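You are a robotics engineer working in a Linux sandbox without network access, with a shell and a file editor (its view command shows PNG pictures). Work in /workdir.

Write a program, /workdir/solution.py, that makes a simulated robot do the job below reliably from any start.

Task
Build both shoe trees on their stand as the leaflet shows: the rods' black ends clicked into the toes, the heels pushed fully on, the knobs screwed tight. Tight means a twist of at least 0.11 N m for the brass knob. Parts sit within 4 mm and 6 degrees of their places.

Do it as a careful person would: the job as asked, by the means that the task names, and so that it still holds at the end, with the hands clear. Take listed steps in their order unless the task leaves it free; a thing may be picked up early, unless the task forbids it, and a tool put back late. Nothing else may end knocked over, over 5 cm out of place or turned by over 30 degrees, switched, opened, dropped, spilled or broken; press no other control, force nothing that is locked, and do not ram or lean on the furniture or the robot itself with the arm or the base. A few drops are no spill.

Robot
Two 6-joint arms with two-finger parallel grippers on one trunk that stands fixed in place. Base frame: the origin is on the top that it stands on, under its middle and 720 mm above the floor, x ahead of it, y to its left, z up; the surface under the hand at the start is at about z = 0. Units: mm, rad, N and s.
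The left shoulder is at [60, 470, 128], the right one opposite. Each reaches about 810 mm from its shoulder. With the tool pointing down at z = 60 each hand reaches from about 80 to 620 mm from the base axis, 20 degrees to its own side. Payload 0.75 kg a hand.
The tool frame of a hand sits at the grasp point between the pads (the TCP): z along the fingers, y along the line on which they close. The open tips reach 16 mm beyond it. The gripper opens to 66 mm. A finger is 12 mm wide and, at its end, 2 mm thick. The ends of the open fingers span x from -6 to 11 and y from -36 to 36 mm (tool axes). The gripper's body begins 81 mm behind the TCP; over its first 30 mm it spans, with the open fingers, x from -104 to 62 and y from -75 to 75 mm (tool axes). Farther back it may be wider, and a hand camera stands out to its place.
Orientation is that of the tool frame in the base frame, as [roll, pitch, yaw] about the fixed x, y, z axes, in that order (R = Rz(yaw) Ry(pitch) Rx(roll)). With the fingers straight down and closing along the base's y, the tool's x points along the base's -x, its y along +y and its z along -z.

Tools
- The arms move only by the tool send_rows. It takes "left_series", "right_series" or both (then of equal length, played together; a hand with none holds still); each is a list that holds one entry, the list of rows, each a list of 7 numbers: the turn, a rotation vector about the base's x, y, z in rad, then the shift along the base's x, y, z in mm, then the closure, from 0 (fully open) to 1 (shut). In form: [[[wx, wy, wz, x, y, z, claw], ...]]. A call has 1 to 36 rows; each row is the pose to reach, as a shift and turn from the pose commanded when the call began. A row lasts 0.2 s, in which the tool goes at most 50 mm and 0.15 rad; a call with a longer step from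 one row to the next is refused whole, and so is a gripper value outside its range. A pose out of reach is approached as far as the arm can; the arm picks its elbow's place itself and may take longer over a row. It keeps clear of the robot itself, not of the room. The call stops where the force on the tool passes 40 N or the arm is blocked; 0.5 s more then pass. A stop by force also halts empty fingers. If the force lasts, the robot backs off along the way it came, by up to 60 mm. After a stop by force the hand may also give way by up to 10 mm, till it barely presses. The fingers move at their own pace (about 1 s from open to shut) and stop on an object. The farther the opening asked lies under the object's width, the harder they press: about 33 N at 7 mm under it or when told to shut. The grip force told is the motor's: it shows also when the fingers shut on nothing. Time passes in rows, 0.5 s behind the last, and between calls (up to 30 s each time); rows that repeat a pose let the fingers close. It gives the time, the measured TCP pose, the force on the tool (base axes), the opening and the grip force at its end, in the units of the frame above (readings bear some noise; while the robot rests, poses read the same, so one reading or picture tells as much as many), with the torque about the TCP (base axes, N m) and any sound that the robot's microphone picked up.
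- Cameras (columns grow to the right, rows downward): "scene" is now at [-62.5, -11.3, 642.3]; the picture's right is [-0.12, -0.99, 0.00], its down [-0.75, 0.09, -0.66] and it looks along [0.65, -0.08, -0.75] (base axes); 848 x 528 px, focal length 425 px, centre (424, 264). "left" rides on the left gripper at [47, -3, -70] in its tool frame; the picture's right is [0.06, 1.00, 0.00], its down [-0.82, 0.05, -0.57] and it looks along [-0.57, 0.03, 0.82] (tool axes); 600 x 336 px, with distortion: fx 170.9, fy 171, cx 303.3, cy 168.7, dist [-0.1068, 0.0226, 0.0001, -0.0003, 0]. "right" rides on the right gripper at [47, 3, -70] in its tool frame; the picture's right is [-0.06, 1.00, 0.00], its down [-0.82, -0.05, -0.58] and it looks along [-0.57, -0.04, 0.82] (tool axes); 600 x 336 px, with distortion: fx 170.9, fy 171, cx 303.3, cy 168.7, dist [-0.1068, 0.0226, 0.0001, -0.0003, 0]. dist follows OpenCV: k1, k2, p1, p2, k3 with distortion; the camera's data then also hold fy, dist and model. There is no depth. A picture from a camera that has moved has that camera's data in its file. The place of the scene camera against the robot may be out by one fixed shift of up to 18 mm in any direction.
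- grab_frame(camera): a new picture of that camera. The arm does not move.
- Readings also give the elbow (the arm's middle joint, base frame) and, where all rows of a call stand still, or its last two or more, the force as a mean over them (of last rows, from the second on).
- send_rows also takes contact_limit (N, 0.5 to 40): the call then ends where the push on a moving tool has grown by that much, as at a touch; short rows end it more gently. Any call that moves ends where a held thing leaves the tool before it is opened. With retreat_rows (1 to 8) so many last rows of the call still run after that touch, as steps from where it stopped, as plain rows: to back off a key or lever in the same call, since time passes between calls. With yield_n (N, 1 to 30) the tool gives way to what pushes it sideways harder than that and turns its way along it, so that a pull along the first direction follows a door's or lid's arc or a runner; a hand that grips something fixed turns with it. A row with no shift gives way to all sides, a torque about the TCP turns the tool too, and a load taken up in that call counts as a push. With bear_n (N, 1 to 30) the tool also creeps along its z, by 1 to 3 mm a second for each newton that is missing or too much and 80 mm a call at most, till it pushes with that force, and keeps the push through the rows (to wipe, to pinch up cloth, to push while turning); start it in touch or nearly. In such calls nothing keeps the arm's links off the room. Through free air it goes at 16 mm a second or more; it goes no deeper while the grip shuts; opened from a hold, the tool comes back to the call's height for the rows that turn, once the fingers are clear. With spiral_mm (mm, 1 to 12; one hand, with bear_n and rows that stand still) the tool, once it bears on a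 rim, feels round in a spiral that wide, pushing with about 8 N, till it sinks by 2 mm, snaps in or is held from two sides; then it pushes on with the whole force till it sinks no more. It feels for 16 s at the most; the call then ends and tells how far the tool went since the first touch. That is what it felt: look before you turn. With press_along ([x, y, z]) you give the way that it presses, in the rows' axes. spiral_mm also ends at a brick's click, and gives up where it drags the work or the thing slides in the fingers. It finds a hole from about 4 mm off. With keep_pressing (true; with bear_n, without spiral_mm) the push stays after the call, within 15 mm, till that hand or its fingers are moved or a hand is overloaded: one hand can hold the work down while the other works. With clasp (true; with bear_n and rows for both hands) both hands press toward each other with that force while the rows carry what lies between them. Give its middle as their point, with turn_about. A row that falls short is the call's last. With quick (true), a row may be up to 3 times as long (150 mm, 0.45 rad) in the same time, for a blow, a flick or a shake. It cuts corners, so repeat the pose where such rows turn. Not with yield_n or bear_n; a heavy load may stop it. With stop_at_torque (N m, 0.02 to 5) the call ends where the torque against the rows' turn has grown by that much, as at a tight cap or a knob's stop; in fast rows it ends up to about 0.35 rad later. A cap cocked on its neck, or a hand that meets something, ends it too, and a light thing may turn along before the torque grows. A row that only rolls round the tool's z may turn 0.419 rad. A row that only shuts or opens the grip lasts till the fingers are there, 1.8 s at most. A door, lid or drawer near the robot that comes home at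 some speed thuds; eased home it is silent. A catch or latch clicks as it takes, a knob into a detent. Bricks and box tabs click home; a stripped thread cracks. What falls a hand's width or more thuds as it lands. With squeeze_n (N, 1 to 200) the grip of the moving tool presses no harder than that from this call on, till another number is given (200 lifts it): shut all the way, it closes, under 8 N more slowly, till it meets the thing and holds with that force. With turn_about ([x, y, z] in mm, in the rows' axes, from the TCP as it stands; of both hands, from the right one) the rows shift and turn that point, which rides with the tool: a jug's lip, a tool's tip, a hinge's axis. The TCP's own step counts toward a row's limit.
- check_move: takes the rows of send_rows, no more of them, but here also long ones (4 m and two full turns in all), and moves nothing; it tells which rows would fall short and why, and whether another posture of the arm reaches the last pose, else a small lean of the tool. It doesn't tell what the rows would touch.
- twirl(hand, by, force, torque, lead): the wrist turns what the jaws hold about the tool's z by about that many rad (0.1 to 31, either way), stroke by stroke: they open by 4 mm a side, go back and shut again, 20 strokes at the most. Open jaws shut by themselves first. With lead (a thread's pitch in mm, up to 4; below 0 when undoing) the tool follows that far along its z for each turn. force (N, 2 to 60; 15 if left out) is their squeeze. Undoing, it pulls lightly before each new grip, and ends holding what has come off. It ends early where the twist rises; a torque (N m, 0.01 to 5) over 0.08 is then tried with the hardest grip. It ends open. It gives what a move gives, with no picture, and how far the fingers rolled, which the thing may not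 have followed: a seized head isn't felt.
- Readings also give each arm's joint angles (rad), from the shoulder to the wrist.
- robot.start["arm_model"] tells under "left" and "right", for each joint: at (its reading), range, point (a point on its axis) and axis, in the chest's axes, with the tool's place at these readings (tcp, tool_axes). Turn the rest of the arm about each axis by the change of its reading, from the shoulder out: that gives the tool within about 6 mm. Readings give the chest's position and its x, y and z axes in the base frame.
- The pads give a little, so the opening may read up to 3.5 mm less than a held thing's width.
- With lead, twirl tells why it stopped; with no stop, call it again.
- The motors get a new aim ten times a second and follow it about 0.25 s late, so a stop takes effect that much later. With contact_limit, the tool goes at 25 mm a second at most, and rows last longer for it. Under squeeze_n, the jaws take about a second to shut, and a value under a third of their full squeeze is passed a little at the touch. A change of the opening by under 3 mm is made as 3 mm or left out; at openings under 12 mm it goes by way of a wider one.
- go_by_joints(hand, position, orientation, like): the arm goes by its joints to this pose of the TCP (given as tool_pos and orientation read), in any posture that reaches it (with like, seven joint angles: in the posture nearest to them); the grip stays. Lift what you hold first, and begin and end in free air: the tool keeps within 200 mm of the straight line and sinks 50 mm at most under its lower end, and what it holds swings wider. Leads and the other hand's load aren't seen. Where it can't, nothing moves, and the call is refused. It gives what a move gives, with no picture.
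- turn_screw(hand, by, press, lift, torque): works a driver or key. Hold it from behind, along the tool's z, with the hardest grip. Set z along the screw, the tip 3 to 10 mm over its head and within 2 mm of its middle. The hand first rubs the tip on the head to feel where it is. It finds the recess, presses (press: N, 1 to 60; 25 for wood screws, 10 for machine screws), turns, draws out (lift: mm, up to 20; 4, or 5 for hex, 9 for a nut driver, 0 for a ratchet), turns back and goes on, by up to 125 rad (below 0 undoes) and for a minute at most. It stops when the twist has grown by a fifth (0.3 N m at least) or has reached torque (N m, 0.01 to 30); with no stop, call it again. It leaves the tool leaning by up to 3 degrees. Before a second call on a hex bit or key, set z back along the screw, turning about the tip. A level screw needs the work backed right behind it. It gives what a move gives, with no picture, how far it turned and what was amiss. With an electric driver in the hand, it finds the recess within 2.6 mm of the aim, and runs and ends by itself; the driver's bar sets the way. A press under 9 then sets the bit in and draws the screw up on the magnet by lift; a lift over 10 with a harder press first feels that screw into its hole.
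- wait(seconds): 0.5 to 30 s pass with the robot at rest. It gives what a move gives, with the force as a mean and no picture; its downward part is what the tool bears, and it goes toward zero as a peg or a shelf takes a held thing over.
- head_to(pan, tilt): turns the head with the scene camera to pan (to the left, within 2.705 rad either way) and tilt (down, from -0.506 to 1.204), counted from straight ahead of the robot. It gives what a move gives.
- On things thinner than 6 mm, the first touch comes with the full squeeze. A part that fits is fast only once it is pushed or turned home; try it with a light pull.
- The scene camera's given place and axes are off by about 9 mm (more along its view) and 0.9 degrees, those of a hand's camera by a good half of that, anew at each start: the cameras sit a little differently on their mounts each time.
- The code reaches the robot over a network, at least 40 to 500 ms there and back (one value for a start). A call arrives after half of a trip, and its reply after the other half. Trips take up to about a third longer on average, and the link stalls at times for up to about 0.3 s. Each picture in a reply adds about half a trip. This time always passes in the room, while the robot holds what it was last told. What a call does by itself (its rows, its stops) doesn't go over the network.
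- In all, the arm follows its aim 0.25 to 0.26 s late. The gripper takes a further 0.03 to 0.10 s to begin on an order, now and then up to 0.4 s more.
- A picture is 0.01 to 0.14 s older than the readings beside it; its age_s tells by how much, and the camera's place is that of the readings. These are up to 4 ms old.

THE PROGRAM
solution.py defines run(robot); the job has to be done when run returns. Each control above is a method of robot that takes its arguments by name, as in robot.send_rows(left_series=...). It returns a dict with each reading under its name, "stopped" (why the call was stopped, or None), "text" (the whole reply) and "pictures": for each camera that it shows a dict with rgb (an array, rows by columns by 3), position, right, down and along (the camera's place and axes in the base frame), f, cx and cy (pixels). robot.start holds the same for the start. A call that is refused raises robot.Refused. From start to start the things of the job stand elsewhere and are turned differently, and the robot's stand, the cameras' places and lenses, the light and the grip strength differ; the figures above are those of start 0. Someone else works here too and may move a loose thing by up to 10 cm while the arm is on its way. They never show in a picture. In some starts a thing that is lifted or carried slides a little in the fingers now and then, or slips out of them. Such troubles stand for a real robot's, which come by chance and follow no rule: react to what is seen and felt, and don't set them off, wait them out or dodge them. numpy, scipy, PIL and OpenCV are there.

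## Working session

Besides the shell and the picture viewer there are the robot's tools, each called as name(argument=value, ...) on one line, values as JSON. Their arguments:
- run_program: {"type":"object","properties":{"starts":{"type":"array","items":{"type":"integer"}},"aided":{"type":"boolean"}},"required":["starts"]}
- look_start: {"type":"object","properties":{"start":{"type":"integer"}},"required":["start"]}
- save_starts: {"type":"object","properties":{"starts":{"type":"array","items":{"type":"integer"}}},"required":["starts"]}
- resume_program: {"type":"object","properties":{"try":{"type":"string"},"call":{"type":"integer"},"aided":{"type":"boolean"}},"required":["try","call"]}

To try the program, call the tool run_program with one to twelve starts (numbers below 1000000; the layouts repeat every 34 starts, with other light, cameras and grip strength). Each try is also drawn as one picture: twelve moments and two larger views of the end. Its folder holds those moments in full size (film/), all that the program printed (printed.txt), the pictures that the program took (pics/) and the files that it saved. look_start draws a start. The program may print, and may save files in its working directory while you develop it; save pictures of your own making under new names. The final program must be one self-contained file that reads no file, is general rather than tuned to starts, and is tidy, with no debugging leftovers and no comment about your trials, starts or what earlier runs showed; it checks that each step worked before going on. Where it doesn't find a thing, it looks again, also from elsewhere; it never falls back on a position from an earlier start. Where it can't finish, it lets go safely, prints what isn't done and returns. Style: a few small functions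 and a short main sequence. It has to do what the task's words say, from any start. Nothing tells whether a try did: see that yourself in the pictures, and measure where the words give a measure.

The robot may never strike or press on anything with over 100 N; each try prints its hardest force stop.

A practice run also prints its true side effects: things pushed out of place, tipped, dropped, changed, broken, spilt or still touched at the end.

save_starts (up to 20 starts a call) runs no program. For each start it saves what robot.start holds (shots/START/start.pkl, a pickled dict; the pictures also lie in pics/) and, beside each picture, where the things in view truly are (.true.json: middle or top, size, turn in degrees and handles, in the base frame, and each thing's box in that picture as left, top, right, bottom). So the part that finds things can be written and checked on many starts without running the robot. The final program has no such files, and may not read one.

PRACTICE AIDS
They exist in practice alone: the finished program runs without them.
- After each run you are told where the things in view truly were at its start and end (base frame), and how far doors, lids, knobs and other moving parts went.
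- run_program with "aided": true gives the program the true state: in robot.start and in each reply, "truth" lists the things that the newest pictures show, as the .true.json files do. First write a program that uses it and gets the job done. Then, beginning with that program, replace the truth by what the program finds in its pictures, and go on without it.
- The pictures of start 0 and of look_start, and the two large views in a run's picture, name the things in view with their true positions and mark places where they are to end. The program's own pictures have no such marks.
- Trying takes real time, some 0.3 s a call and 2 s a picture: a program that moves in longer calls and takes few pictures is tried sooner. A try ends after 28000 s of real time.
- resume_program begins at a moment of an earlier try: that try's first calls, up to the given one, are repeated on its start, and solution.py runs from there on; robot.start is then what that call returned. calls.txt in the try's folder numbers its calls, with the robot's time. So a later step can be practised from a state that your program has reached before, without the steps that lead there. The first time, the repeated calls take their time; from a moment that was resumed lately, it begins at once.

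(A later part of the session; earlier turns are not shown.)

```bash
cd /workdir; cat src/a_geom.py src/b_models.py src/c_view.py
```

```text
"""Builds two shoe trees on their stand: toes, rods, heels, knobs.

Poses are 4 x 4 matrices in the stand's frame (mm): the origin lies on the table
under the stand's middle, y points to the toes' tips and z up. Each arm is
calibrated to that frame by fitting the stand's edges in its camera's pictures.
"""
from contextlib import suppress
from itertools import product

import cv2
import numpy as np
from numpy.linalg import inv, norm
from scipy.spatial.transform import Rotation

cv2.setNumThreads(1)


class Failed(Exception):
    """A step could not be done."""


MISHAPS = Failed, np.linalg.LinAlgError, cv2.error


# ---------------------------------------------------------------- poses

def pose(position=(0, 0, 0), rotation=np.eye(3)):
    T = np.eye(4)
    T[:3, :3], T[:3, 3] = rotation, position
    return T


def shift(x=0, y=0, z=0):
    return pose((x, y, z))


def twist(step):
    """The pose for a shift and a rotation vector."""
    return pose(step[:3], cv2.Rodrigues(np.array(step[3:6], float))[0])


def turn(x=0, y=0, z=0):
    """The pose for a rotation vector in degrees."""
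    return twist(np.radians([0, 0, 0, x, y, z]))


def about(point, T):
    """The motion T, done about a point."""
    return shift(*point) @ T @ inv(shift(*point))


def step_between(A, B):
    """The shift and the rotation vector from A to B, in the outer frame's axes."""
    return np.r_[B[:3, 3] - A[:3, 3], Rotation.from_matrix(B[:3, :3] @ A[:3, :3].T).as_rotvec()]


def stepped(T, step):
    return pose(T[:3, 3] + step[:3], twist(step)[:3, :3] @ T[:3, :3])


def apply(T, points):
    return np.asarray(points, float) @ T[:3, :3].T + T[:3, 3]


def unit(vectors):
    return vectors / (norm(vectors, axis=-1, keepdims=True) + 1e-12)


def heading(T):
    """How far the pose's y axis is turned from the frame's y, in degrees."""
    return np.degrees(np.arctan2(-T[0, 1], T[1, 1]))


def lean(T):
    """The angle of the pose's z axis to the vertical, in degrees."""
    return np.degrees(np.arccos(np.clip(T[2, 2], -1, 1)))


def spread(*parts):
    """A covariance from (mm, degrees) pairs, each for three shifts and three turns."""
    sigmas = [np.broadcast_to(s, 3) * k for part in parts for s, k in zip(part, (1, np.pi / 180))]
    return np.diag(np.concatenate(sigmas) ** 2)


def hand(yaw=0, pitch=0, roll=0):
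    """Fingers down, the camera looking along x turned by yaw; pitch lifts the fingers toward that side."""
    return turn(z=yaw) @ turn(x=roll) @ turn(y=180 - pitch)


FLAT = spread(((2, 2, 0.25), (0.2, 0.2, 3)))



# ---------------------------------------------------------------- shapes

# Edges are (points, directions, cues). A cue tells what is seen to the left of the direction.
BRIGHT, DARK, WOOD, PLAIN, CEDAR, BRASS, STEEL, YELLOW, PINE = range(9)

BOARD_TOP, STAND_TOP, RECESS_FLOOR = 9, 32.6, 26.6
BOARD = np.array([(x, y, BOARD_TOP) for x, y in ((-145, -420), (145, -420), (145, 420), (-145, 420))])
RECESS = [(31.2, 14.6), (32.9, 38), (34.4, 64), (31.5, 92.6), (23, 115), (15.7, 123.5)]
FENCE = [(-90, 132, 0), (90, 147, 48)]
CRADLES = [[(x - 11, y - 4, 0), (x + 11, y + 4, 24)] for x in (-75, -25, 25, 75) for y in (-280, -226)]
HAND = [(-16, -57, -81), (16, 57, 16)], [(-104, -75, -260), (85, 75, -55)]
WALL, LEAFLETS = -630, 158
TREES = (50, -50)
BORES = (15, -15)
TOE_BORE_HEIGHT, HEEL_BORE_HEIGHT, HEEL_HEIGHT, STUD_TOP = 20.3, 14, 44, 52
TOE_BACK, TOE_TO_HEEL = 16, 96.5


def line(a, b, cue, spacing=6):
    a, b = np.array(a, float), np.array(b, float)
    count = max(2, round(norm(b - a) / spacing))
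    points = a + (b - a) * (np.arange(count)[:, None] + 0.5) / count
    return points, np.tile(unit(b - a), (count, 1)), np.full(count, cue)


def polyline(corners, cue, spacing=6):
    return joined(*(line(a, b, cue, spacing) for a, b in zip(corners, corners[1:])))


def joined(*edges):
    return tuple(np.concatenate(parts) for parts in zip(*edges))


def ring(middle, radius, axis, count=24):
    """Points round a frame axis, anticlockwise as seen from its positive end."""
    angles = np.arange(count) * 2 * np.pi / count
    flat = np.c_[np.zeros(count), np.cos(angles), np.sin(angles)]
    return np.array(middle, float) + radius * np.roll(flat, axis, 1)


def turned(axis, *profile):
    """A body of revolution about a frame axis, from (place, radius) pairs."""
    return np.vstack([ring(place * np.eye(3)[axis], radius, axis) for place, radius in profile])


def domed(*sections):
    """A body with a flat underside along y, from (place, half width, height) sections."""
    arch = [(0.97, 0), *((np.cos(a) ** 0.74, 0.3 + 0.7 * np.sin(a) ** 0.94) for a in np.linspace(0, 1.57, 14))]
    return np.array([(side * u * w, y, v * h) for y, w, h in sections for u, v in arch for side in (-1, 1)])


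def outline(body, eye, cue, spacing=3, without=None):
    """The silhouette of a convex body, less what overlaps another one."""
    along = unit(body.mean(0) - eye)
    right = unit(np.cross(along, np.eye(3)[np.abs(along).argmin()]))

    def flat(points):
        seen = (points - eye) @ np.array([right, np.cross(along, right), along]).T
        return np.float32(norm(body.mean(0) - eye) * seen[:, :2] / np.maximum(seen[:, 2:], 1))

    hull = cv2.convexHull(flat(body), clockwise=True, returnPoints=False)[:, 0]
    corners = body[np.r_[hull, hull[0]]]
    walked = np.r_[0, np.cumsum(norm(np.diff(flat(corners), axis=0), axis=1))]
    stops = np.arange(spacing / 2, walked[-1], spacing)
    k = np.searchsorted(walked, stops) - 1
    a, b = corners[k], corners[k + 1]
    points = a + (b - a) * ((stops - walked[k]) / np.diff(walked)[k])[:, None]
    keep = np.ones(len(k), bool)
    if without is not None:
        other = cv2.convexHull(flat(without))
        keep = np.array([cv2.pointPolygonTest(other, point, True) < -0.5 for point in flat(points).tolist()])
    return points[keep], unit(b - a)[keep], np.full(keep.sum(), cue)


def bore(middle, radius, facing, eye, axis=1):
    """The dark mouth of a bore in a face that looks along a frame axis (facing 1) or against it (-1)."""
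    points = ring(middle, radius, axis, 16)[::facing]
    edge = points, unit(np.roll(points, -1, 0) - np.roll(points, 1, 0)), np.full(len(points), DARK)
    return edge if facing * unit(eye - middle)[axis] > 0.25 else tuple(part[:0] for part in edge)


def stand_edges(eye):
    z = STAND_TOP
    edges = [line((100.3, -138, z), (100.3, 125, z), PINE if eye[0] < 100 else BRIGHT),
             line((-100.3, 125, z), (-100.3, -138, z), PINE if eye[0] > -100 else BRIGHT),
             line((-88, -150.3, z), (88, -150.3, z), PINE if eye[1] > -150 else BRIGHT, 4)]
    for a, b in zip(BOARD, np.roll(BOARD, -1, 0)):
        if np.cross(b - a, eye - a)[2] > 0:
            edges.append(line(a, b, DARK, 10))
    edges.append(line((-85, 132.5, 48), (85, 132.5, 48), BRIGHT) if eye[1] < 120 else
                 line((85, 147, 48), (-85, 147, 48), BRIGHT))
    for x in TREES:
        rim = [(x - w, y, z) for w, y in RECESS[::-1]] + [(x + w, y, z) for w, y in RECESS]
        edges.append(polyline(rim, DARK))
    return joined(*edges)


def ground(points):
    """The height of the stand, the board or the table under points."""
    x, y = np.abs(np.asarray(points).T[:2])
    return np.select([(x < 100) & (y < 150), (x < 145) & (y < 420)], [STAND_TOP, BOARD_TOP], 0)


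def outside(points, body):
    """How far points lie outside the box round a body."""
    return np.maximum(np.min(body, 0) - points, points - np.max(body, 0)).max(-1)


def beyond(points, body):
    """How far points lie outside a convex body."""
    ways = unit(np.array([way for way in product((-1, 0, 1), repeat=3) if any(way)])).T
    return (points @ ways - (body @ ways).max(0)).max(-1)


def hand_points(gap):
    """Points on the fingers, the camera and the front of the hand, in the tool's frame."""
    sections = (16, -1.3, 8, 2), (5, -5, 10, 8), (-5, -9, 12, 13), (-25, -16, 16, 24)
    fingers = [(x, gap / 2 + y, z) for z, *xs, thickness in sections for x in xs for y in (0, thickness)]
    body = [(x, y, z) for x in (-104, -62, -20, 20, 62) for y in (20, 75) for z in (-81, -111)]
    half = np.array([*fingers, (64, 25, -58), (80, 25, -77), *body])
    return np.vstack([half, half * (1, -1, 1)])


def finger_rim(side, gap):
    """A finger's outline as its camera sees it, in the tool's frame: outer side, tip, inner side."""
    rim = [(15.6, 260, -25), (15.6, 23.5, -25), (12.1, 13, -5), (8.5, 2, 16), (7.5, 0, 16), (-1.3, 0, 16),
           (-20.9, 5.3, -40), (-33, 8.6, -75), (-33, 260, -75)]
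    return (np.array(rim) + (0, gap / 2 + 0.15, 0)) * (1, side, 1)


def finger_edges(gap):
    rims = [finger_rim(side, gap)[2:7][::side] for side in (-1, 1)]
    return joined(*(polyline(rim, DARK, 2.5) for rim in rims))


class Toe:
    """Its frame: the middle of the back face's lower edge, y to the tip."""
    name, cue = 'toe', CEDAR
    middle, rests, width, opening = np.array([0, 48, 19]), [np.eye(4)], 63, 66
    grips = [shift(0, 24, 14) @ hand(-90 * side, pitch * side) @ shift(-3, 0, -16)
             for side in (1, -1) for pitch in (20, 35, 5, -15)]
    body = domed((0.6, 28.9, 54.7), (24, 31.3, 49.8), (49, 32.9, 41.8), (75, 30.3, 32),
                 (97.5, 23, 25.8), (109.5, 12.5, 19.9), (115, 4.5, 16.5))

    @classmethod
    def edges(cls, eye):
        return joined(outline(cls.body, eye, CEDAR), *(bore((x, 0, TOE_BORE_HEIGHT), 3.8, -1, eye) for x in BORES))


class SeatedToe(Toe):
    """The recess hides its foot."""

    @classmethod
    def edges(cls, eye):
        edges = Toe.edges(eye)
        return [values[edges[0][:, 2] > 8] for values in edges]


class Rod:
    """Its frame: the shoulder between the steel and the black end, y to the black end."""
    name, cue = 'rod', STEEL
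    middle, rests, width, opening = np.array([0, -44, 0]), [np.eye(4)], 10, 28
    grips = [shift(y=y) @ turn(y=roll) @ hand(90, 15) @ shift(-3, 0, depth - 16)
             for roll in (0, 13, -13, 25, -25) for depth in (8, 3.3) for y in (-50, -40, -60)]
    steel = turned(1, (-96, 3.7), (-95, 4.6), (0, 4.6))
    tip = turned(1, (0, 3.5), (19.5, 3.5), (20, 3))
    body = np.vstack([steel, tip])

    @classmethod
    def edges(cls, eye):
        steel = outline(cls.steel, eye, STEEL, 0.7, cls.tip)
        keep = (steel[0][:, 1] < -94.9) | (np.arange(len(steel[0])) % 6 == 0)
        return joined([part[keep] for part in steel], outline(cls.tip, eye, DARK, 1.5, cls.steel))

    @classmethod
    def steel_edges(cls, eye):
        return outline(cls.steel, eye, STEEL, 2)

    @classmethod
    def tip_edges(cls, eye):
        return outline(cls.tip, eye, PLAIN, 0.8, cls.steel)


class RoddedToe(Toe):
    """A seated toe with its two rods."""

    @classmethod
    def edges(cls, eye):
        rods = [outline(Rod.steel + (x, 1.5, TOE_BORE_HEIGHT), eye, STEEL, 2) for x in BORES]
        edges = joined(outline(cls.body, eye, CEDAR), *rods)
        return [values[edges[0][:, 2] > 8] for values in edges]


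class Heel:
    """Its frame: the middle of its underside, y to the face with the bores."""
    name, cue = 'heel', CEDAR
    middle, rests, width, opening = np.array([0, 2, 22]), [np.eye(4)], 52, 66
    grips = [shift(0, 8 * (yaw % 180 > 0), 22) @ hand(yaw, pitch) @ shift(-3, 0, -16)
             for pitch in sorted(range(-40, 50, 10), key=abs) for yaw in (90, -90, 0, 180)]
    plan = [(26, 26), *((26 * np.cos(a), -26 * np.sin(a)) for a in np.linspace(0, np.pi, 25)), (-26, 26)]
    body = np.array([(x, y, z) for x, y in plan for z in (0, HEEL_HEIGHT)])
    stud = turned(2, (HEEL_HEIGHT + 1, 2.4), (HEEL_HEIGHT + 7.5, 2.4))

    @classmethod
    def edges(cls, eye):
        stud = outline(cls.stud, eye, YELLOW, 2, None if eye[2] > HEEL_HEIGHT else cls.body)
        bores = (bore((x, 26, HEEL_BORE_HEIGHT), 5.6, 1, eye) for x in BORES)
        return joined(outline(cls.body, eye, CEDAR, 3, None), stud, *bores)


class Knob:
    """Its frame: the mouth of its thread, z to the top of its head."""
    name, cue = 'knob', BRASS
    middle, width, opening = np.array([0, 0, 13]), 23, 46
    rests = [np.eye(4), turn(x=180), *(turn(z=yaw) @ turn(x=90) for yaw in range(0, 360, 24))]
    grips = [shift(z=14.5) @ hand(yaw, pitch) @ shift(-3, 0, -12.5)
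             for pitch in sorted(range(-170, 190, 10), key=abs) for yaw in range(0, 360, 30)]
    grips += [shift(z=11) @ turn(y=90) @ hand(yaw, pitch) @ shift(-3, 0, -12.5)
              for pitch in range(0, 360, 15) for yaw in (90, -90)]
    screwing_grips = [shift(z=4) @ hand(yaw) @ shift(z=-16) for yaw in range(0, 360, 30)]
    head = turned(2, (9, 10.5), (10.5, 11.4), (19.3, 11.4), (22, 9.5))
    neck = turned(2, (0, 6.6), (9, 6.6))
    body = np.vstack([head, neck])

    @classmethod
    def edges(cls, eye):
        return joined(outline(cls.head, eye, YELLOW, 1.5, cls.neck), outline(cls.neck, eye, YELLOW, 1, cls.head),
                      bore(np.zeros(3), 2.6, -1, eye, 2))

# ---------------------------------------------------------------- pictures

def ramp(values, low, high):
    return np.clip((values - low) / (high - low), 0, 1)


class Picture:
    """A picture with its lens, its camera's pose and maps of what each pixel may be."""

    def __init__(self, data):
        axes = np.array([data['right'], data['down'], data['along']]).T
        self.pose = pose(data['position'], Rotation.from_matrix(axes).as_matrix())
        self.focal = np.array([data['f'], data.get('fy', data['f'])])
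        self.middle = np.array([data['cx'], data['cy']])
        self.dist = np.array(data.get('dist', np.zeros(5)))[:2]
        rgb = cv2.GaussianBlur(data['rgb'].astype(np.float32), (0, 0), 0.6)
        self.rgb = rgb * self.white_balance(rgb)
        self.maps = self.materials(cv2.GaussianBlur(self.rgb, (0, 0), 0.7))
        self.free = np.ones(rgb.shape[:2], np.uint8)

    @staticmethod
    def white_balance(rgb):
        pixels = rgb[::4, ::4].reshape(-1, 3)
        pixels = pixels[(pixels.mean(1) > 55) & (pixels.max(1) < 250)]
        tints = pixels / pixels.mean(1, keepdims=True)
        tint = np.ones(3)
        for width in (0.3, 0.15, 0.08):
            near = norm(tints - tint, axis=1) < width
            if near.sum() > 50:
                tint = np.median(tints[near], axis=0)
        return (1 / tint).astype(np.float32)

    @staticmethod
    def materials(rgb):
        r, g, b = np.moveaxis(rgb, 2, 0)
        total = r + g + b + 15
        wood = ramp((r - b) / total, 0.035, 0.1)
        redness = (r - 1.8 * g + 0.8 * b) / total
        cedar = wood * ramp(redness, 0.015, 0.05) * ramp(-redness, -0.36, -0.28)
        brass = ramp((g - b) / total, 0.17, 0.25) * ramp(-redness, 0.01, 0.06)
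        light = np.log(total) * 1.5
        steel, yellow = light - 1.5 * wood, 4 * (g - b) / total
        return np.dstack([light, -light, wood, -wood, cedar, brass, steel, yellow, light + wood])

    def pixels(self, points):
        """Where points given in the camera's frame are seen."""
        flat = points[..., :2] / np.maximum(points[..., 2:], 1e-3)
        r2 = np.minimum((flat ** 2).sum(-1, keepdims=True), 9)
        return flat * (1 + self.dist[0] * r2 + self.dist[1] * r2 ** 2) * self.focal + self.middle

    def project(self, points):
        return self.pixels(apply(inv(self.pose), points))

    def rays(self, pixels):
        bent = (np.asarray(pixels, float) - self.middle) / self.focal
        flat = bent
        for _ in range(20):
            r2 = (flat ** 2).sum(-1, keepdims=True)
            flat = (flat + bent / (1 + self.dist[0] * r2 + self.dist[1] * r2 ** 2)) / 2
        return unit(np.concatenate([flat, np.ones_like(r2)], -1)) @ self.pose[:3, :3].T

    def on_level(self, pixels, z):
        rays, eye = self.rays(pixels), self.pose[:3, 3]
        return eye + rays * (z - eye[2]) / np.minimum(rays[..., 2:], -1e-3)

    @staticmethod
    def sample(image, pixels):
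        grid = np.clip(pixels, -5, 2000).reshape(len(pixels), -1, 2).astype(np.float32)
        return cv2.remap(image, grid, None, cv2.INTER_LINEAR).reshape(*pixels.shape[:-1], -1)

    def sees(self, pixels):
        u, v = np.moveaxis(np.rint(np.clip(pixels, 0, 2000)).astype(int), -1, 0)
        rows, columns = self.free.shape
        inside = (u > 2) & (u < columns - 3) & (v > 2) & (v < rows - 3)
        return inside & (self.free[v * inside, u * inside] > 0)

    def hide(self, outline, margin=3):
        """Leaves what lies within an outline of pixels out of later fits."""
        outline = [np.int32(np.clip(outline, -3000, 3000))]
        cv2.fillPoly(self.free, outline, 0)
        cv2.polylines(self.free, outline, True, 0, 2 * margin + 1)

    def cover(self, part, T, margin=3):
        self.hide(cv2.convexHull(np.float32(self.project(apply(T, part.body)))), margin)

    def from_above(self, image, xs, ys, z):
        """A map of the picture laid out on a level, with x down its rows."""
        pixels = self.project(np.stack(np.broadcast_arrays(xs[:, None], ys, z), -1))
        return self.sample(np.ascontiguousarray(image), pixels)[..., 0] * self.sees(pixels)

    def find_edges(self, pixels, normals, cues, reach):
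        """Looks along each normal for the edge that has its cue on the inner side."""
        steps = np.arange(-np.ceil(reach.max()) - 3, np.ceil(reach.max()) + 3.1, 0.5)
        line = pixels[:, None] + steps[:, None] * normals[:, None]
        beside = (normals[:, ::-1] * [1.2, -1.2])[:, None]
        colour = sum(self.sample(self.rgb, line + k * beside) for k in (-1, 0, 1)) / 3
        cue = np.zeros(line.shape[:2])
        for kind in np.unique(cues):
            layer = np.ascontiguousarray(self.maps[..., kind])
            cue[cues == kind] = self.sample(layer, line[cues == kind])[..., 0]
        slope = norm(colour[:, 5:-3] - colour[:, 3:-5], axis=2)
        contrast = np.clip(cue[:, :-8] - cue[:, 8:], 0, 1)
        offsets = steps[4:-4]
        peak = (slope >= np.roll(slope, 1, 1)) & (slope >= np.roll(slope, -1, 1))
        peak &= (np.abs(offsets) <= reach[:, None]) & (contrast > 0.1) & (slope > 3)
        score = peak * contrast * np.sqrt(slope) * np.exp(-(offsets / reach[:, None]) ** 2)
        best, rows = np.clip(score.argmax(1), 1, len(offsets) - 2), np.arange(len(pixels))
        a, b, c = (slope[rows, best + k] for k in (-1, 0, 1))
        offset = offsets[best] + 0.5 * np.clip((a - c) / (2 * (a - 2 * b + c) - 1e-9), -1, 1)
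        found = pixels + offset[:, None] * normals
        return found, (score[rows, best] > 0) & self.sees(found)


class Fit:
    """Fits a model's edges to a picture.

    `place(x)` is the model's pose in the camera's frame; x has a Gaussian prior.
    `edges(eye)` gives points, directions and cues of the edges seen from `eye`.
    `share` is the part of the visible edge points that were found where the fit puts them.
    """

    def __init__(self, picture, edges, place, mean, cov, start=None):
        self.x, self.cov = np.array(mean if start is None else start, float), cov
        self.share, self.count = 0.0, 0
        prior, delta = inv(cov), np.sqrt(np.diag(cov)) * 1e-3
        for narrowing in (1, 0.6, 0.35, 0.2, 0.1, 0):
            T = place(self.x)
            points, directions, cues = edges(inv(T)[:3, 3])
            pixels = picture.pixels(apply(T, points))
            seen = picture.sees(pixels) & (apply(T, points)[:, 2] > 15)
            if seen.sum() < 6:
                return
            points, directions, cues, pixels = points[seen], directions[seen], cues[seen], pixels[seen]
            normals = unit(picture.pixels(apply(T, points + directions)) - pixels)[:, ::-1] * [-1, 1]
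            moved = [picture.pixels(apply(place(self.x + d), points)) - pixels for d in np.diag(delta)]
            J = (np.array(moved) * normals).sum(2).T / delta
            reach = np.clip(3 * np.sqrt(((J @ cov) * J).sum(1)), 2.5, 30)
            reach = np.maximum(narrowing * reach, 2.5)
            found, valid = picture.find_edges(pixels, normals, cues, reach)
            gaps, step = ((found - pixels) * normals).sum(1), np.zeros(len(mean))
            noise = 0.3 ** 2 * (1 + valid.sum() / 20)
            for width in (3, 1.5, 1, 1, 1):
                weights = valid / (1 + ((gaps - J @ step) / (width * reach / 5)) ** 2) / noise
                self.cov = inv(prior + (J.T * weights) @ J)
                step = self.cov @ (J.T @ (weights * gaps) - prior @ (self.x - mean))
            self.x = self.x + step
        good = valid & (np.abs(gaps - J @ step) < 1)
        self.share, self.count = good.mean(), int(good.sum())
        self.trace = pixels, found, good  # dev
```

```bash
cd /workdir; cat src/d_chain.py src/e_arm.py
```

```text
# ---------------------------------------------------------------- arms

JOINTS = [0, 1, 3, 4, 5, 6]


class Chain:
    """An arm's kinematics as its motors read them, in the base frame."""

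    def __init__(self, model, chest):
        self.zero = np.array(model['at'])[JOINTS]
        self.limits = np.array(model['range'])[JOINTS]
        self.points = np.array(model['point'])[JOINTS] + chest
        self.axes = unit(np.array(model['axis'])[JOINTS])
        axes = Rotation.from_matrix(np.array(model['tool_axes']).T).as_matrix()
        self.tool = pose(np.add(model['tcp'], chest), axes)
        self.shoulder = self.points[1]

    def forward(self, joints, jacobian=False):
        T, points, axes = np.eye(4), [], []
        for point, axis, angle in zip(self.points, self.axes, joints - self.zero):
            points.append(T[:3, :3] @ point + T[:3, 3])
            axes.append(T[:3, :3] @ axis)
            R = cv2.Rodrigues(axis * angle)[0]
            T = T @ pose(point - R @ point, R)
        T = T @ self.tool
        return (T, np.c_[np.cross(axes, T[:3, 3] - points), axes].T) if jacobian else T

    def inverse(self, goal, joints):
        for _ in range(30):
            T, J = self.forward(joints, True)
            change = np.linalg.solve(J, step_between(T, goal))
            joints = joints + change / max(1, norm(change) / 0.3)
            if norm(change) < 1e-3:
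                break
        return joints

    def facing(self, goal):
        """A relaxed posture that is turned toward the goal."""
        now, wanted = (np.arctan2(*(T[:3, 3] - self.shoulder)[1::-1]) for T in (self.tool, goal))
        return np.array([self.zero[0] + self.axes[0, 2] * (wanted - now), 0.1, 1.5, 0, 1.5, 0])

    def elbow(self, joints):
        return apply(self.forward(np.r_[joints[:2], self.zero[2:]]) @ inv(self.tool), self.points[2])

    def comfortable(self, joints):
        inside = (joints > self.limits[:, 0] + 0.06) & (joints < self.limits[:, 1] - 0.06)
        wrist = apply(self.forward(joints) @ inv(self.tool), self.points[4])
        return inside.all() and abs(joints[3]) < 1.7 and joints[4] > 0.3 and norm(wrist - self.shoulder) < 592


class Calibration:
    """What the readings miss: joint offsets, the arm's foot in the stand's frame, the camera's mount."""

    def __init__(self, chain, mount, stand):
        self.chain, self.mount_as_told = chain, mount
        self.foot_as_told = inv(stand) @ shift(*chain.shoulder)
        self.x = np.zeros(24)
        self.cov = spread((0.008, 2.2), (18, 1.2), (4, 0.5), (0.3, 0.06))
        self.slack = self.cov[18:, 18:].copy()

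    def base(self, x):
        return self.foot_as_told @ twist(x[6:12]) @ shift(*-self.chain.shoulder)

    def mount(self, x):
        return twist(x[12:18] * [1, 1, 1, 0, 0, 0]) @ self.mount_as_told @ twist(x[12:18] * [0, 0, 0, 1, 1, 1])

    def tool(self, joints, x=None):
        x = self.x if x is None else x
        return self.base(x) @ self.chain.forward(joints + x[:6]) @ twist(x[18:])

    def camera(self, joints, x=None):
        return self.tool(joints, x) @ self.mount(self.x if x is None else x)

    def joints(self, goal, near=None):
        goal = inv(self.base(self.x)) @ goal
        joints = self.chain.inverse(goal, self.chain.facing(goal) if near is None else near + self.x[:6])
        return (joints - self.x[:6] + np.pi) % (2 * np.pi) - np.pi

    def forget_slack(self):
        """The last six numbers are the play of a single pose."""
        self.x[18:], self.cov[18:], self.cov[:, 18:] = 0, 0, 0
        self.cov[18:, 18:] = self.slack

    def update(self, picture, edges, place, nudges):
        """Fits from each of the nudged starts and takes the best fit over if it is good."""
        self.forget_slack()
        fits = [Fit(picture, edges, place, self.x, self.cov, self.x + nudge) for nudge in nudges]
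        fit = max(fits, key=lambda fit: fit.count)
        if fit.share > 0.4 and fit.count >= 20:
            self.x, self.cov = fit.x, fit.cov
        self.x[18:] = 0
        return fit

    def fit_fingers(self, picture, gap):
        return self.update(picture, lambda eye: finger_edges(gap), lambda x: inv(self.mount(x)), [0])

    def fit_stand(self, picture):
        unsure = np.sqrt(np.diag(self.cov)[3:6]).max() > 0.02
        nudges = [0] + [sign * 0.06 * np.eye(24)[k] for k in (3, 4, 5) for sign in (-1, 1) if unsure]
        return self.update(picture, stand_edges, lambda x: inv(self.camera(picture.joints, x)), nudges)


COMPLIANCE = np.array([5.7, 4.3, 4.3, 14, 9, 20]) * 1e-6  # rad per N mm


class Arm:
    """Moves one hand in the stand's frame.

    `aim` holds the commanded joint angles. The joints trail it by their friction
    and their load, so each aim leads by as much.
    """

    def __init__(self, robot, name, stand):
        self.robot, self.name, self.closure, self.snapped = robot, name, 0.0, False
        self.hold = self.other = self.pressing = None
        self.chain = Chain(robot.start['arm_model'][name], robot.start['chest position'])
        self.read(robot.wait(seconds=1))
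        self.calibration = Calibration(self.chain, inv(self.told) @ grab(robot, name).pose, stand)
        self.fix_aim()

    def read(self, reply):
        turned = Rotation.from_euler('xyz', reply[self.name + '_orientation']).as_matrix()
        self.told = pose(reply[self.name + '_tool_pos'], turned)
        self.joints = self.chain.inverse(self.told, np.array(reply[self.name + '_joint angles'])[JOINTS])
        self.gap = reply[self.name + '_finger_gap']
        self.snapped |= 'snap' in reply['text']
        return reply

    @property
    def pose(self):
        return self.calibration.tool(self.joints)

    @property
    def base(self):
        return self.calibration.base(self.calibration.x)

    def outward(self, point):
        """The level vector from the shoulder to a point."""
        return (point - apply(self.base, self.chain.shoulder))[:2]

    def bearing(self, point):
        return np.degrees(np.arctan2(*self.outward(point)[::-1]))

    @property
    def holds(self):
        return self.hold is not None and self.gap > self.hold.part.width / 2

    def lag(self, joints, directions):
        reach = norm((self.chain.forward(joints)[:3, 3] - self.chain.shoulder)[:2])
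        friction = np.array([3, 2.5 + 0.034 * reach, 7, 3, 4.5, 2.5])
        return (directions * friction + [0, 2.5 - 0.045 * reach, 0, 0, 0, 0]) / 1000 + self.sag

    def fix_aim(self):
        """Commands the present pose outright, in free air, so that the aim is known exactly."""
        self.sag, self.doubt = np.zeros(6), np.full(6, 20.0)
        aim = self.joints + self.lag(self.joints, 0)
        T = self.chain.forward(aim)
        self.read(self.robot.go_by_joints(hand=self.name, position=T[:3, 3].tolist(), like=np.insert(aim, 2, 0).tolist(),
                                          orientation=Rotation.from_matrix(T[:3, :3]).as_euler('xyz').tolist()))
        self.aim = aim

    def reset_aim(self):
        """A stop leaves the hand commanded to about where it is."""
        self.aim, self.doubt = self.joints, np.full(6, 20.0)

    def learn_sag(self, directions):
        """Learns from a free move how the joints trail. What is too much for sag is put down to the aim."""
        self.doubt += 0.7
        gain = np.abs(directions) * self.doubt / (self.doubt + 1)
        sag = self.sag + gain * (self.aim - self.joints - self.lag(self.joints, directions))
        self.sag, self.doubt = np.clip(sag, -0.03, 0.03), self.doubt * (1 - gain)
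        self.aim = self.aim + self.sag - sag

    def series(self, aims):
        steps = [step_between(self.chain.forward(self.aim), self.chain.forward(aim)) for aim in aims]
        return {self.name + '_series': [[[*np.roll(step, 3).tolist(), self.closure] for step in steps]]}

    def send(self, aims, rows=36, **options):
        self.pressing = None
        for first in range(0, len(aims), rows):
            part = aims[first:first + rows]
            reply = self.read(self.robot.send_rows(**self.series(part), **options))
            self.aim = part[-1]
            if reply['stopped']:
                self.other.read(reply)
                self.reset_aim()
                self.other.reset_aim()
                if self.other.pressing is not None:
                    self.other.press(self.other.pressing)
                break
        return reply

    def from_wall(self, joints):
        """How far the elbow's back, the wrist and the hand are from the wall."""
        T = self.calibration.tool(joints)
        elbow = apply(self.base, self.chain.elbow(joints))[:2] - 57 * unit(self.outward(T[:3, 3]))
        wrist = apply(T, (0, 0, -200))
        return min(elbow[1] - 25, wrist[1] - 45, apply(T, hand_points(66))[:, 1].min()) - WALL

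    def reaches(self, goal):
        """Tells whether the arm takes a pose at ease and clear of the wall."""
        joints = self.calibration.joints(goal)
        exact = norm(step_between(self.calibration.tool(joints), goal)) < 0.1
        return exact and self.chain.comfortable(joints) and self.from_wall(joints) > 30

    def allows(self, goals):
        """Tells whether the arm can go through these poses without meeting the wall or the robot."""
        stops = [self.joints, *map(self.calibration.joints, goals)]
        path = [joints for a, b in zip(stops, stops[1:]) for joints in np.linspace(a, b, 5)[1:]]
        return min(map(self.from_wall, path)) > 15 and 'short' not in self.robot.check_move(**self.series(path))['text']

    def plan(self, goal, pace):
        """The aims for an eased straight move, and the way that each joint turns at its end."""
        start, end = self.joints, self.calibration.joints(goal)
        origin, way = self.pose[:3, 3], goal[:3, 3] - self.pose[:3, 3]
        swing = np.abs(end - start)
        turning = max(swing[0], swing[1], swing[3:].sum(), norm(step_between(self.pose, goal)[3:]))
        count = int(np.ceil(1.5 * max(norm(way) / pace, turning / 0.1))) + 2
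        aims, joints, lead = [], start, self.aim - start
        for share in np.linspace(0, 1, count + 1)[1:]:
            share = share * share * (3 - 2 * share)
            between = start + share * (end - start)
            T = pose(origin + share * way, self.calibration.tool(between)[:3, :3])
            before, joints = joints, self.calibration.joints(T, between)
            directions = np.sign(joints - before)
            lead = lead + np.clip(self.lag(joints, directions) - lead, -0.02, 0.02)
            aims.append(joints + lead)
        return aims, directions

    def move(self, goal, pace=28):
        """Goes straight to a pose in free air."""
        aims, directions = self.plan(goal, pace)
        stopped = self.send(aims)['stopped']
        if stopped or norm(step_between(self.pose, goal) * [1, 1, 1, 200, 200, 200]) > 30:
            self.reset_aim()
            raise Failed(f'the {self.name} hand was stopped on its way')
        self.learn_sag(directions)

    def settle(self, goal, within=0.6):
        """Trims the last millimetres, if it can without the shoulder, whose friction is the greatest."""
        scale = np.array([1, 1, 1, 50, 50, 50])
        for _ in range(8):
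            error = step_between(self.pose, goal) * scale
            if norm(error[:3]) < within and norm(error[3:]) < 2 * within:
                return True
            to_base = np.kron(np.eye(2), self.base[:3, :3].T)
            J = self.chain.forward(self.joints, True)[1] * scale[:, None]
            change = np.linalg.solve(J, to_base @ error)
            if abs(change[1]) < 0.008:
                change = np.linalg.lstsq(J * [1, 0, 1, 1, 1, 1], to_base @ error, rcond=None)[0]
            directions = np.sign(change) * (np.abs(change) * norm(J, axis=0) > 0.25)
            aim = self.joints + change * np.abs(directions) + self.lag(self.joints, directions)
            self.send([(self.aim + aim) / 2, aim])
            self.learn_sag(directions)
        return False

    def glide(self, goals, pace=6):
        """Goes through poses at which the hand may touch something."""
        return all(not self.send(self.plan(goal, pace)[0])['stopped'] for goal in goals)

    def push(self, force, firm=True):
        """Pushes from where the hand is; if firm, with a force on top of the friction."""
        J = np.kron(np.eye(2), self.base[:3, :3]) @ self.chain.forward(self.joints, True)[1]
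        directions = firm * np.sign(np.linalg.solve(J, np.r_[force, 0, 0, 0]))
        aim = self.joints + self.lag(self.joints, directions) + COMPLIANCE * (force @ J[:3])
        return self.send([*np.linspace(self.aim, aim, 5)[1:], aim])

    def press(self, force):
        """Pushes, and takes the push up again whenever a stop of the other hand ends it."""
        self.push(force)
        self.pressing = force

    def relax(self):
        self.push(np.zeros(3))

    def roll(self, angle, pace=8, **options):
        """Turns the last joint alone, clockwise as seen from behind the hand."""
        aims = np.linspace(self.aim, self.aim + np.radians(angle) * np.eye(6)[5], abs(angle) // pace + 2)
        return self.send(list(aims[1:]), 176 // pace, **options)

    def twist_felt(self):
        """The torque against a clockwise roll."""
        return -self.told[:3, 2] @ self.read(self.robot.wait(seconds=0.5))[self.name + '_torque']

    def set_gap(self, gap, squeeze=200):
        self.closure = float(np.clip(1 - gap / 66, 0, 1))
        return self.send([self.aim] * 2, squeeze_n=squeeze)

    def open(self):
        if self.closure:
            self.set_gap(66)

    def hide_fingers(self, picture):
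        for side in (-1, 1):
            rim = polyline(finger_rim(side, self.gap), DARK, 3)[0]
            picture.hide(picture.pixels(apply(inv(self.calibration.mount(self.calibration.x)), rim)))

    def look(self, masked=True):
        self.read(self.robot.wait(seconds=0.5))
        picture = grab(self.robot, self.name)
        picture.joints, picture.tool, picture.pose = self.joints, self.pose, self.calibration.camera(self.joints)
        if masked:
            self.hide_fingers(picture)
        return picture

    def viewing(self, target, distance, hand, above=0.1):
        """The pose, turned like `hand`, that shows a point a little above the picture's middle."""
        mount = self.calibration.mount(self.calibration.x)
        return shift(*target) @ hand @ shift(*-apply(mount, unit(np.array([0, -above, 1])) * distance))

    def over(self, T, height, radius=0):
        """The pose raised to a height, and moved in or out till it is in reach and that far from the shoulder."""
        T, way = shift(z=max(0, height - T[2, 3])) @ T, self.outward(T[:3, 3])
        for step in np.arange(max(0, radius - norm(way)), 200, 10) * np.sign(350 - norm(way)):
            if self.reaches(shift(*step * unit(way)) @ T):
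                return shift(*step * unit(way)) @ T
        return T

    def route(self, goal, height=125):
        """Poses that lead up, over and down to a goal, with any wide turn made away from the shoulder."""
        here = self.pose
        radius = 250 if norm(step_between(here, goal)[3:]) > 0.3 else 0
        stops = [here]
        for T in (self.over(here, height), self.over(here, height, radius),
                  self.over(goal, height, radius), self.over(goal, height)):
            if min(np.abs(T - other).max() for other in (stops[-1], goal)) > 12:
                stops.append(T)
        return stops[1:] + [goal]

    def travel(self, goal, height=125):
        for stop in self.route(goal, height):
            self.move(stop)


def grab(robot, camera):
    return Picture(robot.grab_frame(camera=camera)['pictures'][camera])


def calibrate(arm, side):
    """Shows the stand to a hand's camera from many sides and fits the arm's errors to it."""
    calibration, pictures = arm.calibration, []
    for yaw, pitch, roll, distance in ((45, 0, 0, 320), (0, -15, 0, 280), (-40, 0, 12, 230), (15, 15, -15, 220),
                                       (60, -20, 0, 200), (90, 0, 15, 200), (90, 22, 0, 230), (135, 5, -12, 220),
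                                       (170, -15, 0, 220), (90, -10, -15, 180)):
        views = [arm.viewing((0, side * y, STAND_TOP), distance, hand(-side * yaw, pitch, side * roll), 0.3)
                 for y in range(70, 200, 25)]
        view = next(filter(arm.reaches, views), None)
        if view is not None:
            arm.travel(view)
            picture = arm.look(masked=False)
            if len(pictures) < 3:
                calibration.fit_fingers(picture, arm.gap)
            arm.hide_fingers(picture)
            picture.free[cv2.dilate(picture.maps[..., CEDAR], np.ones((5, 5))) > 0.7] = 0
            calibration.fit_stand(picture)
            pictures.append(picture)
    calibration.cov *= 9
    shares = [calibration.fit_stand(picture).share for picture in pictures]
    return len(shares) >= 5 and np.median(shares) > 0.6
```

```bash
cd /workdir; cat src/f_find.py
```

```text
# ---------------------------------------------------------------- finding things

def fit_pose(picture, edges, T, cov, middle=(0, 0, 0), frame=np.eye(4)):
    """Refines a pose given in `frame`; `cov` is about the point `middle`, in that frame's axes."""
    pivot = shift(*apply(T, middle))
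    before, after = inv(picture.pose) @ frame @ pivot, inv(pivot) @ T
    fit = Fit(picture, edges, lambda x: before @ twist(x) @ after, np.zeros(6), cov)
    fit.pose = pivot @ twist(fit.x) @ after
    return fit


def fit_part(picture, part, T, cov, frame=np.eye(4)):
    return fit_pose(picture, part.edges, T, cov, part.middle, frame)


def fit_stand(picture):
    """The stand's pose in the base frame, as the scene camera has it."""
    xs, ys = np.arange(100, 600, 2.0), np.arange(-500, 500, 2.0)
    pine = picture.maps[..., WOOD] - picture.maps[..., CEDAR] - picture.maps[..., BRASS]
    mask = cv2.morphologyEx(np.uint8(picture.from_above(pine, xs, ys, 25) > 0.4), cv2.MORPH_OPEN, np.ones((9, 9)))
    contours = cv2.findContours(mask, cv2.RETR_EXTERNAL, cv2.CHAIN_APPROX_NONE)[0]
    if not contours:
        return None
    (v, u), _, angle = cv2.minAreaRect(max(contours, key=cv2.contourArea))
    guess = shift(xs[0] + 2 * u, ys[0] + 2 * v) @ turn(z=-((angle + 45) % 90 - 45))
    fits = [fit_pose(picture, stand_edges, shift(z=z) @ guess, spread((9, 1.5))) for z in (0, -15, 15)]
    fit = max(fits, key=lambda fit: fit.count)
    return fit.pose if fit.share > 0.5 else None


def find_stand(robot):
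    for pan, tilt in (None, None), (0, 0.9), (0.3, 1), (-0.3, 1):
        if pan is not None:
            robot.head_to(pan=pan, tilt=tilt)
        T = fit_stand(grab(robot, 'scene'))
        if T is not None:
            return shift(*T[:2, 3]) @ turn(z=heading(T))
    raise Failed('the stand was not found')


def resting(part, rotation, spot):
    """The pose of a part that lies on the ground, turned so, with its middle over a spot."""
    T = pose(rotation=rotation[:3, :3]) @ shift(*-part.middle)
    return shift(spot[0], spot[1], ground(spot) - apply(T, part.body)[:, 2].min()) @ T


def spot_of(part, T):
    return apply(T, part.middle)


def nearest_first(part, poses, point):
    return sorted(poses, key=lambda T: norm(spot_of(part, T) - point))


def on_table(point):
    return -290 < point[0] < 175 and abs(point[1]) < 600


def patches(picture, part):
    """Rough poses for the patches that have the part's colour and about its size."""
    mask = np.uint8(cv2.GaussianBlur(picture.maps[..., part.cue], (0, 0), 1) > 0.3) & picture.free
    _, labels, stats, middles = cv2.connectedComponentsWithStats(mask)
    spots = []
    for k in np.flatnonzero(stats[:, cv2.CC_STAT_AREA] > 20)[1:]:
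        spot = picture.on_level(middles[k], 25)
        spot = picture.on_level(middles[k], ground(spot) + part.middle[2])
        shape = cv2.convexHull(np.float32(picture.project(apply(resting(part, np.eye(4), spot), part.body))))
        size = stats[k, cv2.CC_STAT_AREA] / max(cv2.contourArea(shape), 1)
        if on_table(spot) and 0.3 < size < 1.5:
            spots.append(spot)
        elif on_table(spot) and 1.5 <= size < 3.5:
            pixels = np.float32(np.argwhere(labels == k)[:, ::-1])
            halves = cv2.kmeans(pixels, 2, None, (cv2.TERM_CRITERIA_MAX_ITER, 10, 0), 2, cv2.KMEANS_PP_CENTERS)[2]
            spots += list(picture.on_level(halves, spot[2]))
    return [shift(*spot - part.middle) for spot in spots]


def rod_likeness(picture, poses):
    """How much the picture shows a bar with a black end at each of these poses."""
    places = [(8, 5), (8, 14), (8, 28), (11, -110), *((11, y) for y in range(-6, -95, -11))]
    pattern = np.array([[(side * x, y, 0, 1) for side in (-1, 0, 1)] for x, y in places])
    pixels = picture.project(np.einsum('nij,psj->npsi', poses[:, :3], pattern))
    left, middle, right = np.moveaxis(picture.sample(picture.maps, pixels)[..., [BRIGHT, WOOD]], 2, 0)
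    steel = np.median(middle[:, 4:], axis=1, keepdims=True)
    way = unit(steel - np.median(np.concatenate([left[:, 4:], right[:, 4:]], 1), axis=1, keepdims=True))
    stands_out = np.minimum(((middle - left) * way).sum(2), ((middle - right) * way).sum(2))
    bar = np.sort((stands_out * picture.sees(pixels).all(2))[:, 4:], axis=1)[:, 1:7].mean(1)
    ends = ((steel - middle[:, 3:4]) * way).sum(2)[:, 0]
    around = np.c_[(left + right)[:, :2, 0].mean(1) / 2, middle[:, 2, 0], steel[:, 0, 0] - 0.7]
    black = around.min(1) - middle[:, :2, 0].max(1)
    return np.minimum(bar, 2 * ends).clip(0) * black.clip(0) * (1 - steel[:, 0, 1]) * (1 - middle[:, 0, 1])


def bars(picture):
    """Rough poses for the rods: dark spots from which a bar leads away."""
    xs, ys = np.arange(-290, 175, 2.0), np.arange(-480, 70, 2.0)
    light = picture.from_above(picture.maps[..., BRIGHT], xs, ys, 23)
    dark = cv2.GaussianBlur(light, (0, 0), 4) - cv2.GaussianBlur(light, (0, 0), 1.5)
    peaks = (dark > 0.05) & (dark == cv2.dilate(dark, np.ones((5, 5)))) & (cv2.erode(light, np.ones((7, 7))) > 0)
    turns = np.array([turn(z=yaw) @ shift(y=y) for yaw in range(0, 360, 3) for y in (-6, -11)])
    found = []
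    for row, column in np.argwhere(peaks):
        poses = shift(xs[row], ys[column], 23) @ turns
        scores = rod_likeness(picture, poses)
        found.append((scores.max(), poses[scores.argmax()]))
    rods = []
    for score, T in sorted(found, key=lambda item: -item[0]):
        apart = [np.abs(apply(inv(other), spot_of(Rod, T)) - Rod.middle)[:2] > (15, 90) for other in rods]
        if score > 0.05 and on_table(spot_of(Rod, T)) and all(map(any, apart)):
            rods.append(T)
    return rods


def sightings(picture, part):
    return bars(picture) if part is Rod else patches(picture, part)


def overlap(picture, part, T):
    """How well the part's silhouette at a pose agrees with the patch of its colour (0 to 1)."""
    pixels = picture.project(apply(T, part.body))
    drawn = cv2.fillConvexPoly(np.zeros_like(picture.free), cv2.convexHull(np.int32(np.rint(pixels))), 1)
    around = cv2.dilate(drawn, np.ones((15, 15))) & picture.free
    coloured = np.uint8(picture.maps[..., part.cue] > 0.3) & around
    return (drawn & coloured).sum() / max(((drawn | coloured) & around).sum(), 1)


def guesses(picture, part, rough):
    """The poses worth fitting for a part that was sighted roughly."""
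    spot = spot_of(part, rough)
    if part is Rod:
        flanks = apply(rough, [[(x, y, 0) for y in range(-90, 0, 2)] for x in (-8, 8)])
        wood = picture.sample(picture.maps, picture.project(flanks))[..., WOOD]
        on_rests = ground(spot) == BOARD_TOP and (wood > 0.5).sum(1).min() >= 3
        return [shift(*picture.on_level(picture.project(spot), ground(spot) + (14 if on_rests else 5)) - spot) @ rough]
    poses = []
    for rest in part.rests:
        turns = [resting(part, turn(z=yaw) @ rest, spot) for yaw in range(0, 360, 20)]
        poses += sorted(turns, key=lambda T: -overlap(picture, part, T))[:5]
    return poses


def recognise(picture, part, rough):
    """Fits a part that was sighted roughly, lying flat or else leaning. Gives its pose, or None."""
    fits = []
    for guess in guesses(picture, part, rough):
        loose = fit_part(picture, part, guess, spread(((4, 4, 3), (5, 5, 8))))
        fits.append(fit_part(picture, part, loose.pose, spread((2, 3))))
        flat = shift(*spot_of(part, loose.pose)[:2] - spot_of(part, guess)[:2]) @ guess
        yaw = np.degrees(step_between(guess, loose.pose)[5])
        flat = about(spot_of(part, flat), turn(z=yaw)) @ flat
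        fits.append(fit_part(picture, part, flat, FLAT))
        fits[-1].share += 0.15
    fit = max(fits, key=lambda fit: fit.share * (fit.count > 25))
    note('best', fit)  # dev
    return fit.pose if fit.share > 0.65 and fit.count > 25 else None


def neighbours(picture, spot):
    """The heels and knobs in a picture with their rough poses, or exact ones for the heels close to a spot."""
    found = [(Knob, T) for T in sightings(picture, Knob)]
    for T in sightings(picture, Heel):
        exact = recognise(picture, Heel, T) if norm(spot_of(Heel, T) - spot) < 100 else None
        found.append((Heel, T if exact is None else exact))
    return found


def meeting(pictures, spots):
    """The point nearest to the lines of sight through a spot of each picture."""
    eyes = [picture.pose[:3, 3] for picture in pictures]
    across = [np.eye(3) - np.outer(ray, ray) for ray in unit(np.subtract(spots, eyes))]
    return np.linalg.solve(sum(across), sum(plane @ eye for plane, eye in zip(across, eyes)))


def recognise_knob(pictures, spots):
    """Tells from two low views how a knob lies. Gives its pose, or None."""
    spot = meeting(pictures, spots)
    guesses = [shift(*spot) @ rest @ shift(*-Knob.middle) for rest in Knob.rests]
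    trials = [[fit_part(picture, Knob, T, spread((2, (0.2, 0.2, 6)))) for picture in pictures] for T in guesses]
    fits = max(trials, key=lambda fits: sum(fit.share for fit in fits))
    note('knob shares', str(np.round([[fit.share for fit in fits] for fits in trials], 2).T.tolist()))  # dev
    if min(fit.share for fit in fits) < 0.55:
        return None
    between = stepped(fits[0].pose, step_between(fits[0].pose, fits[1].pose) / 2)
    return resting(Knob, between, meeting(pictures, [spot_of(Knob, fit.pose) for fit in fits]))
```

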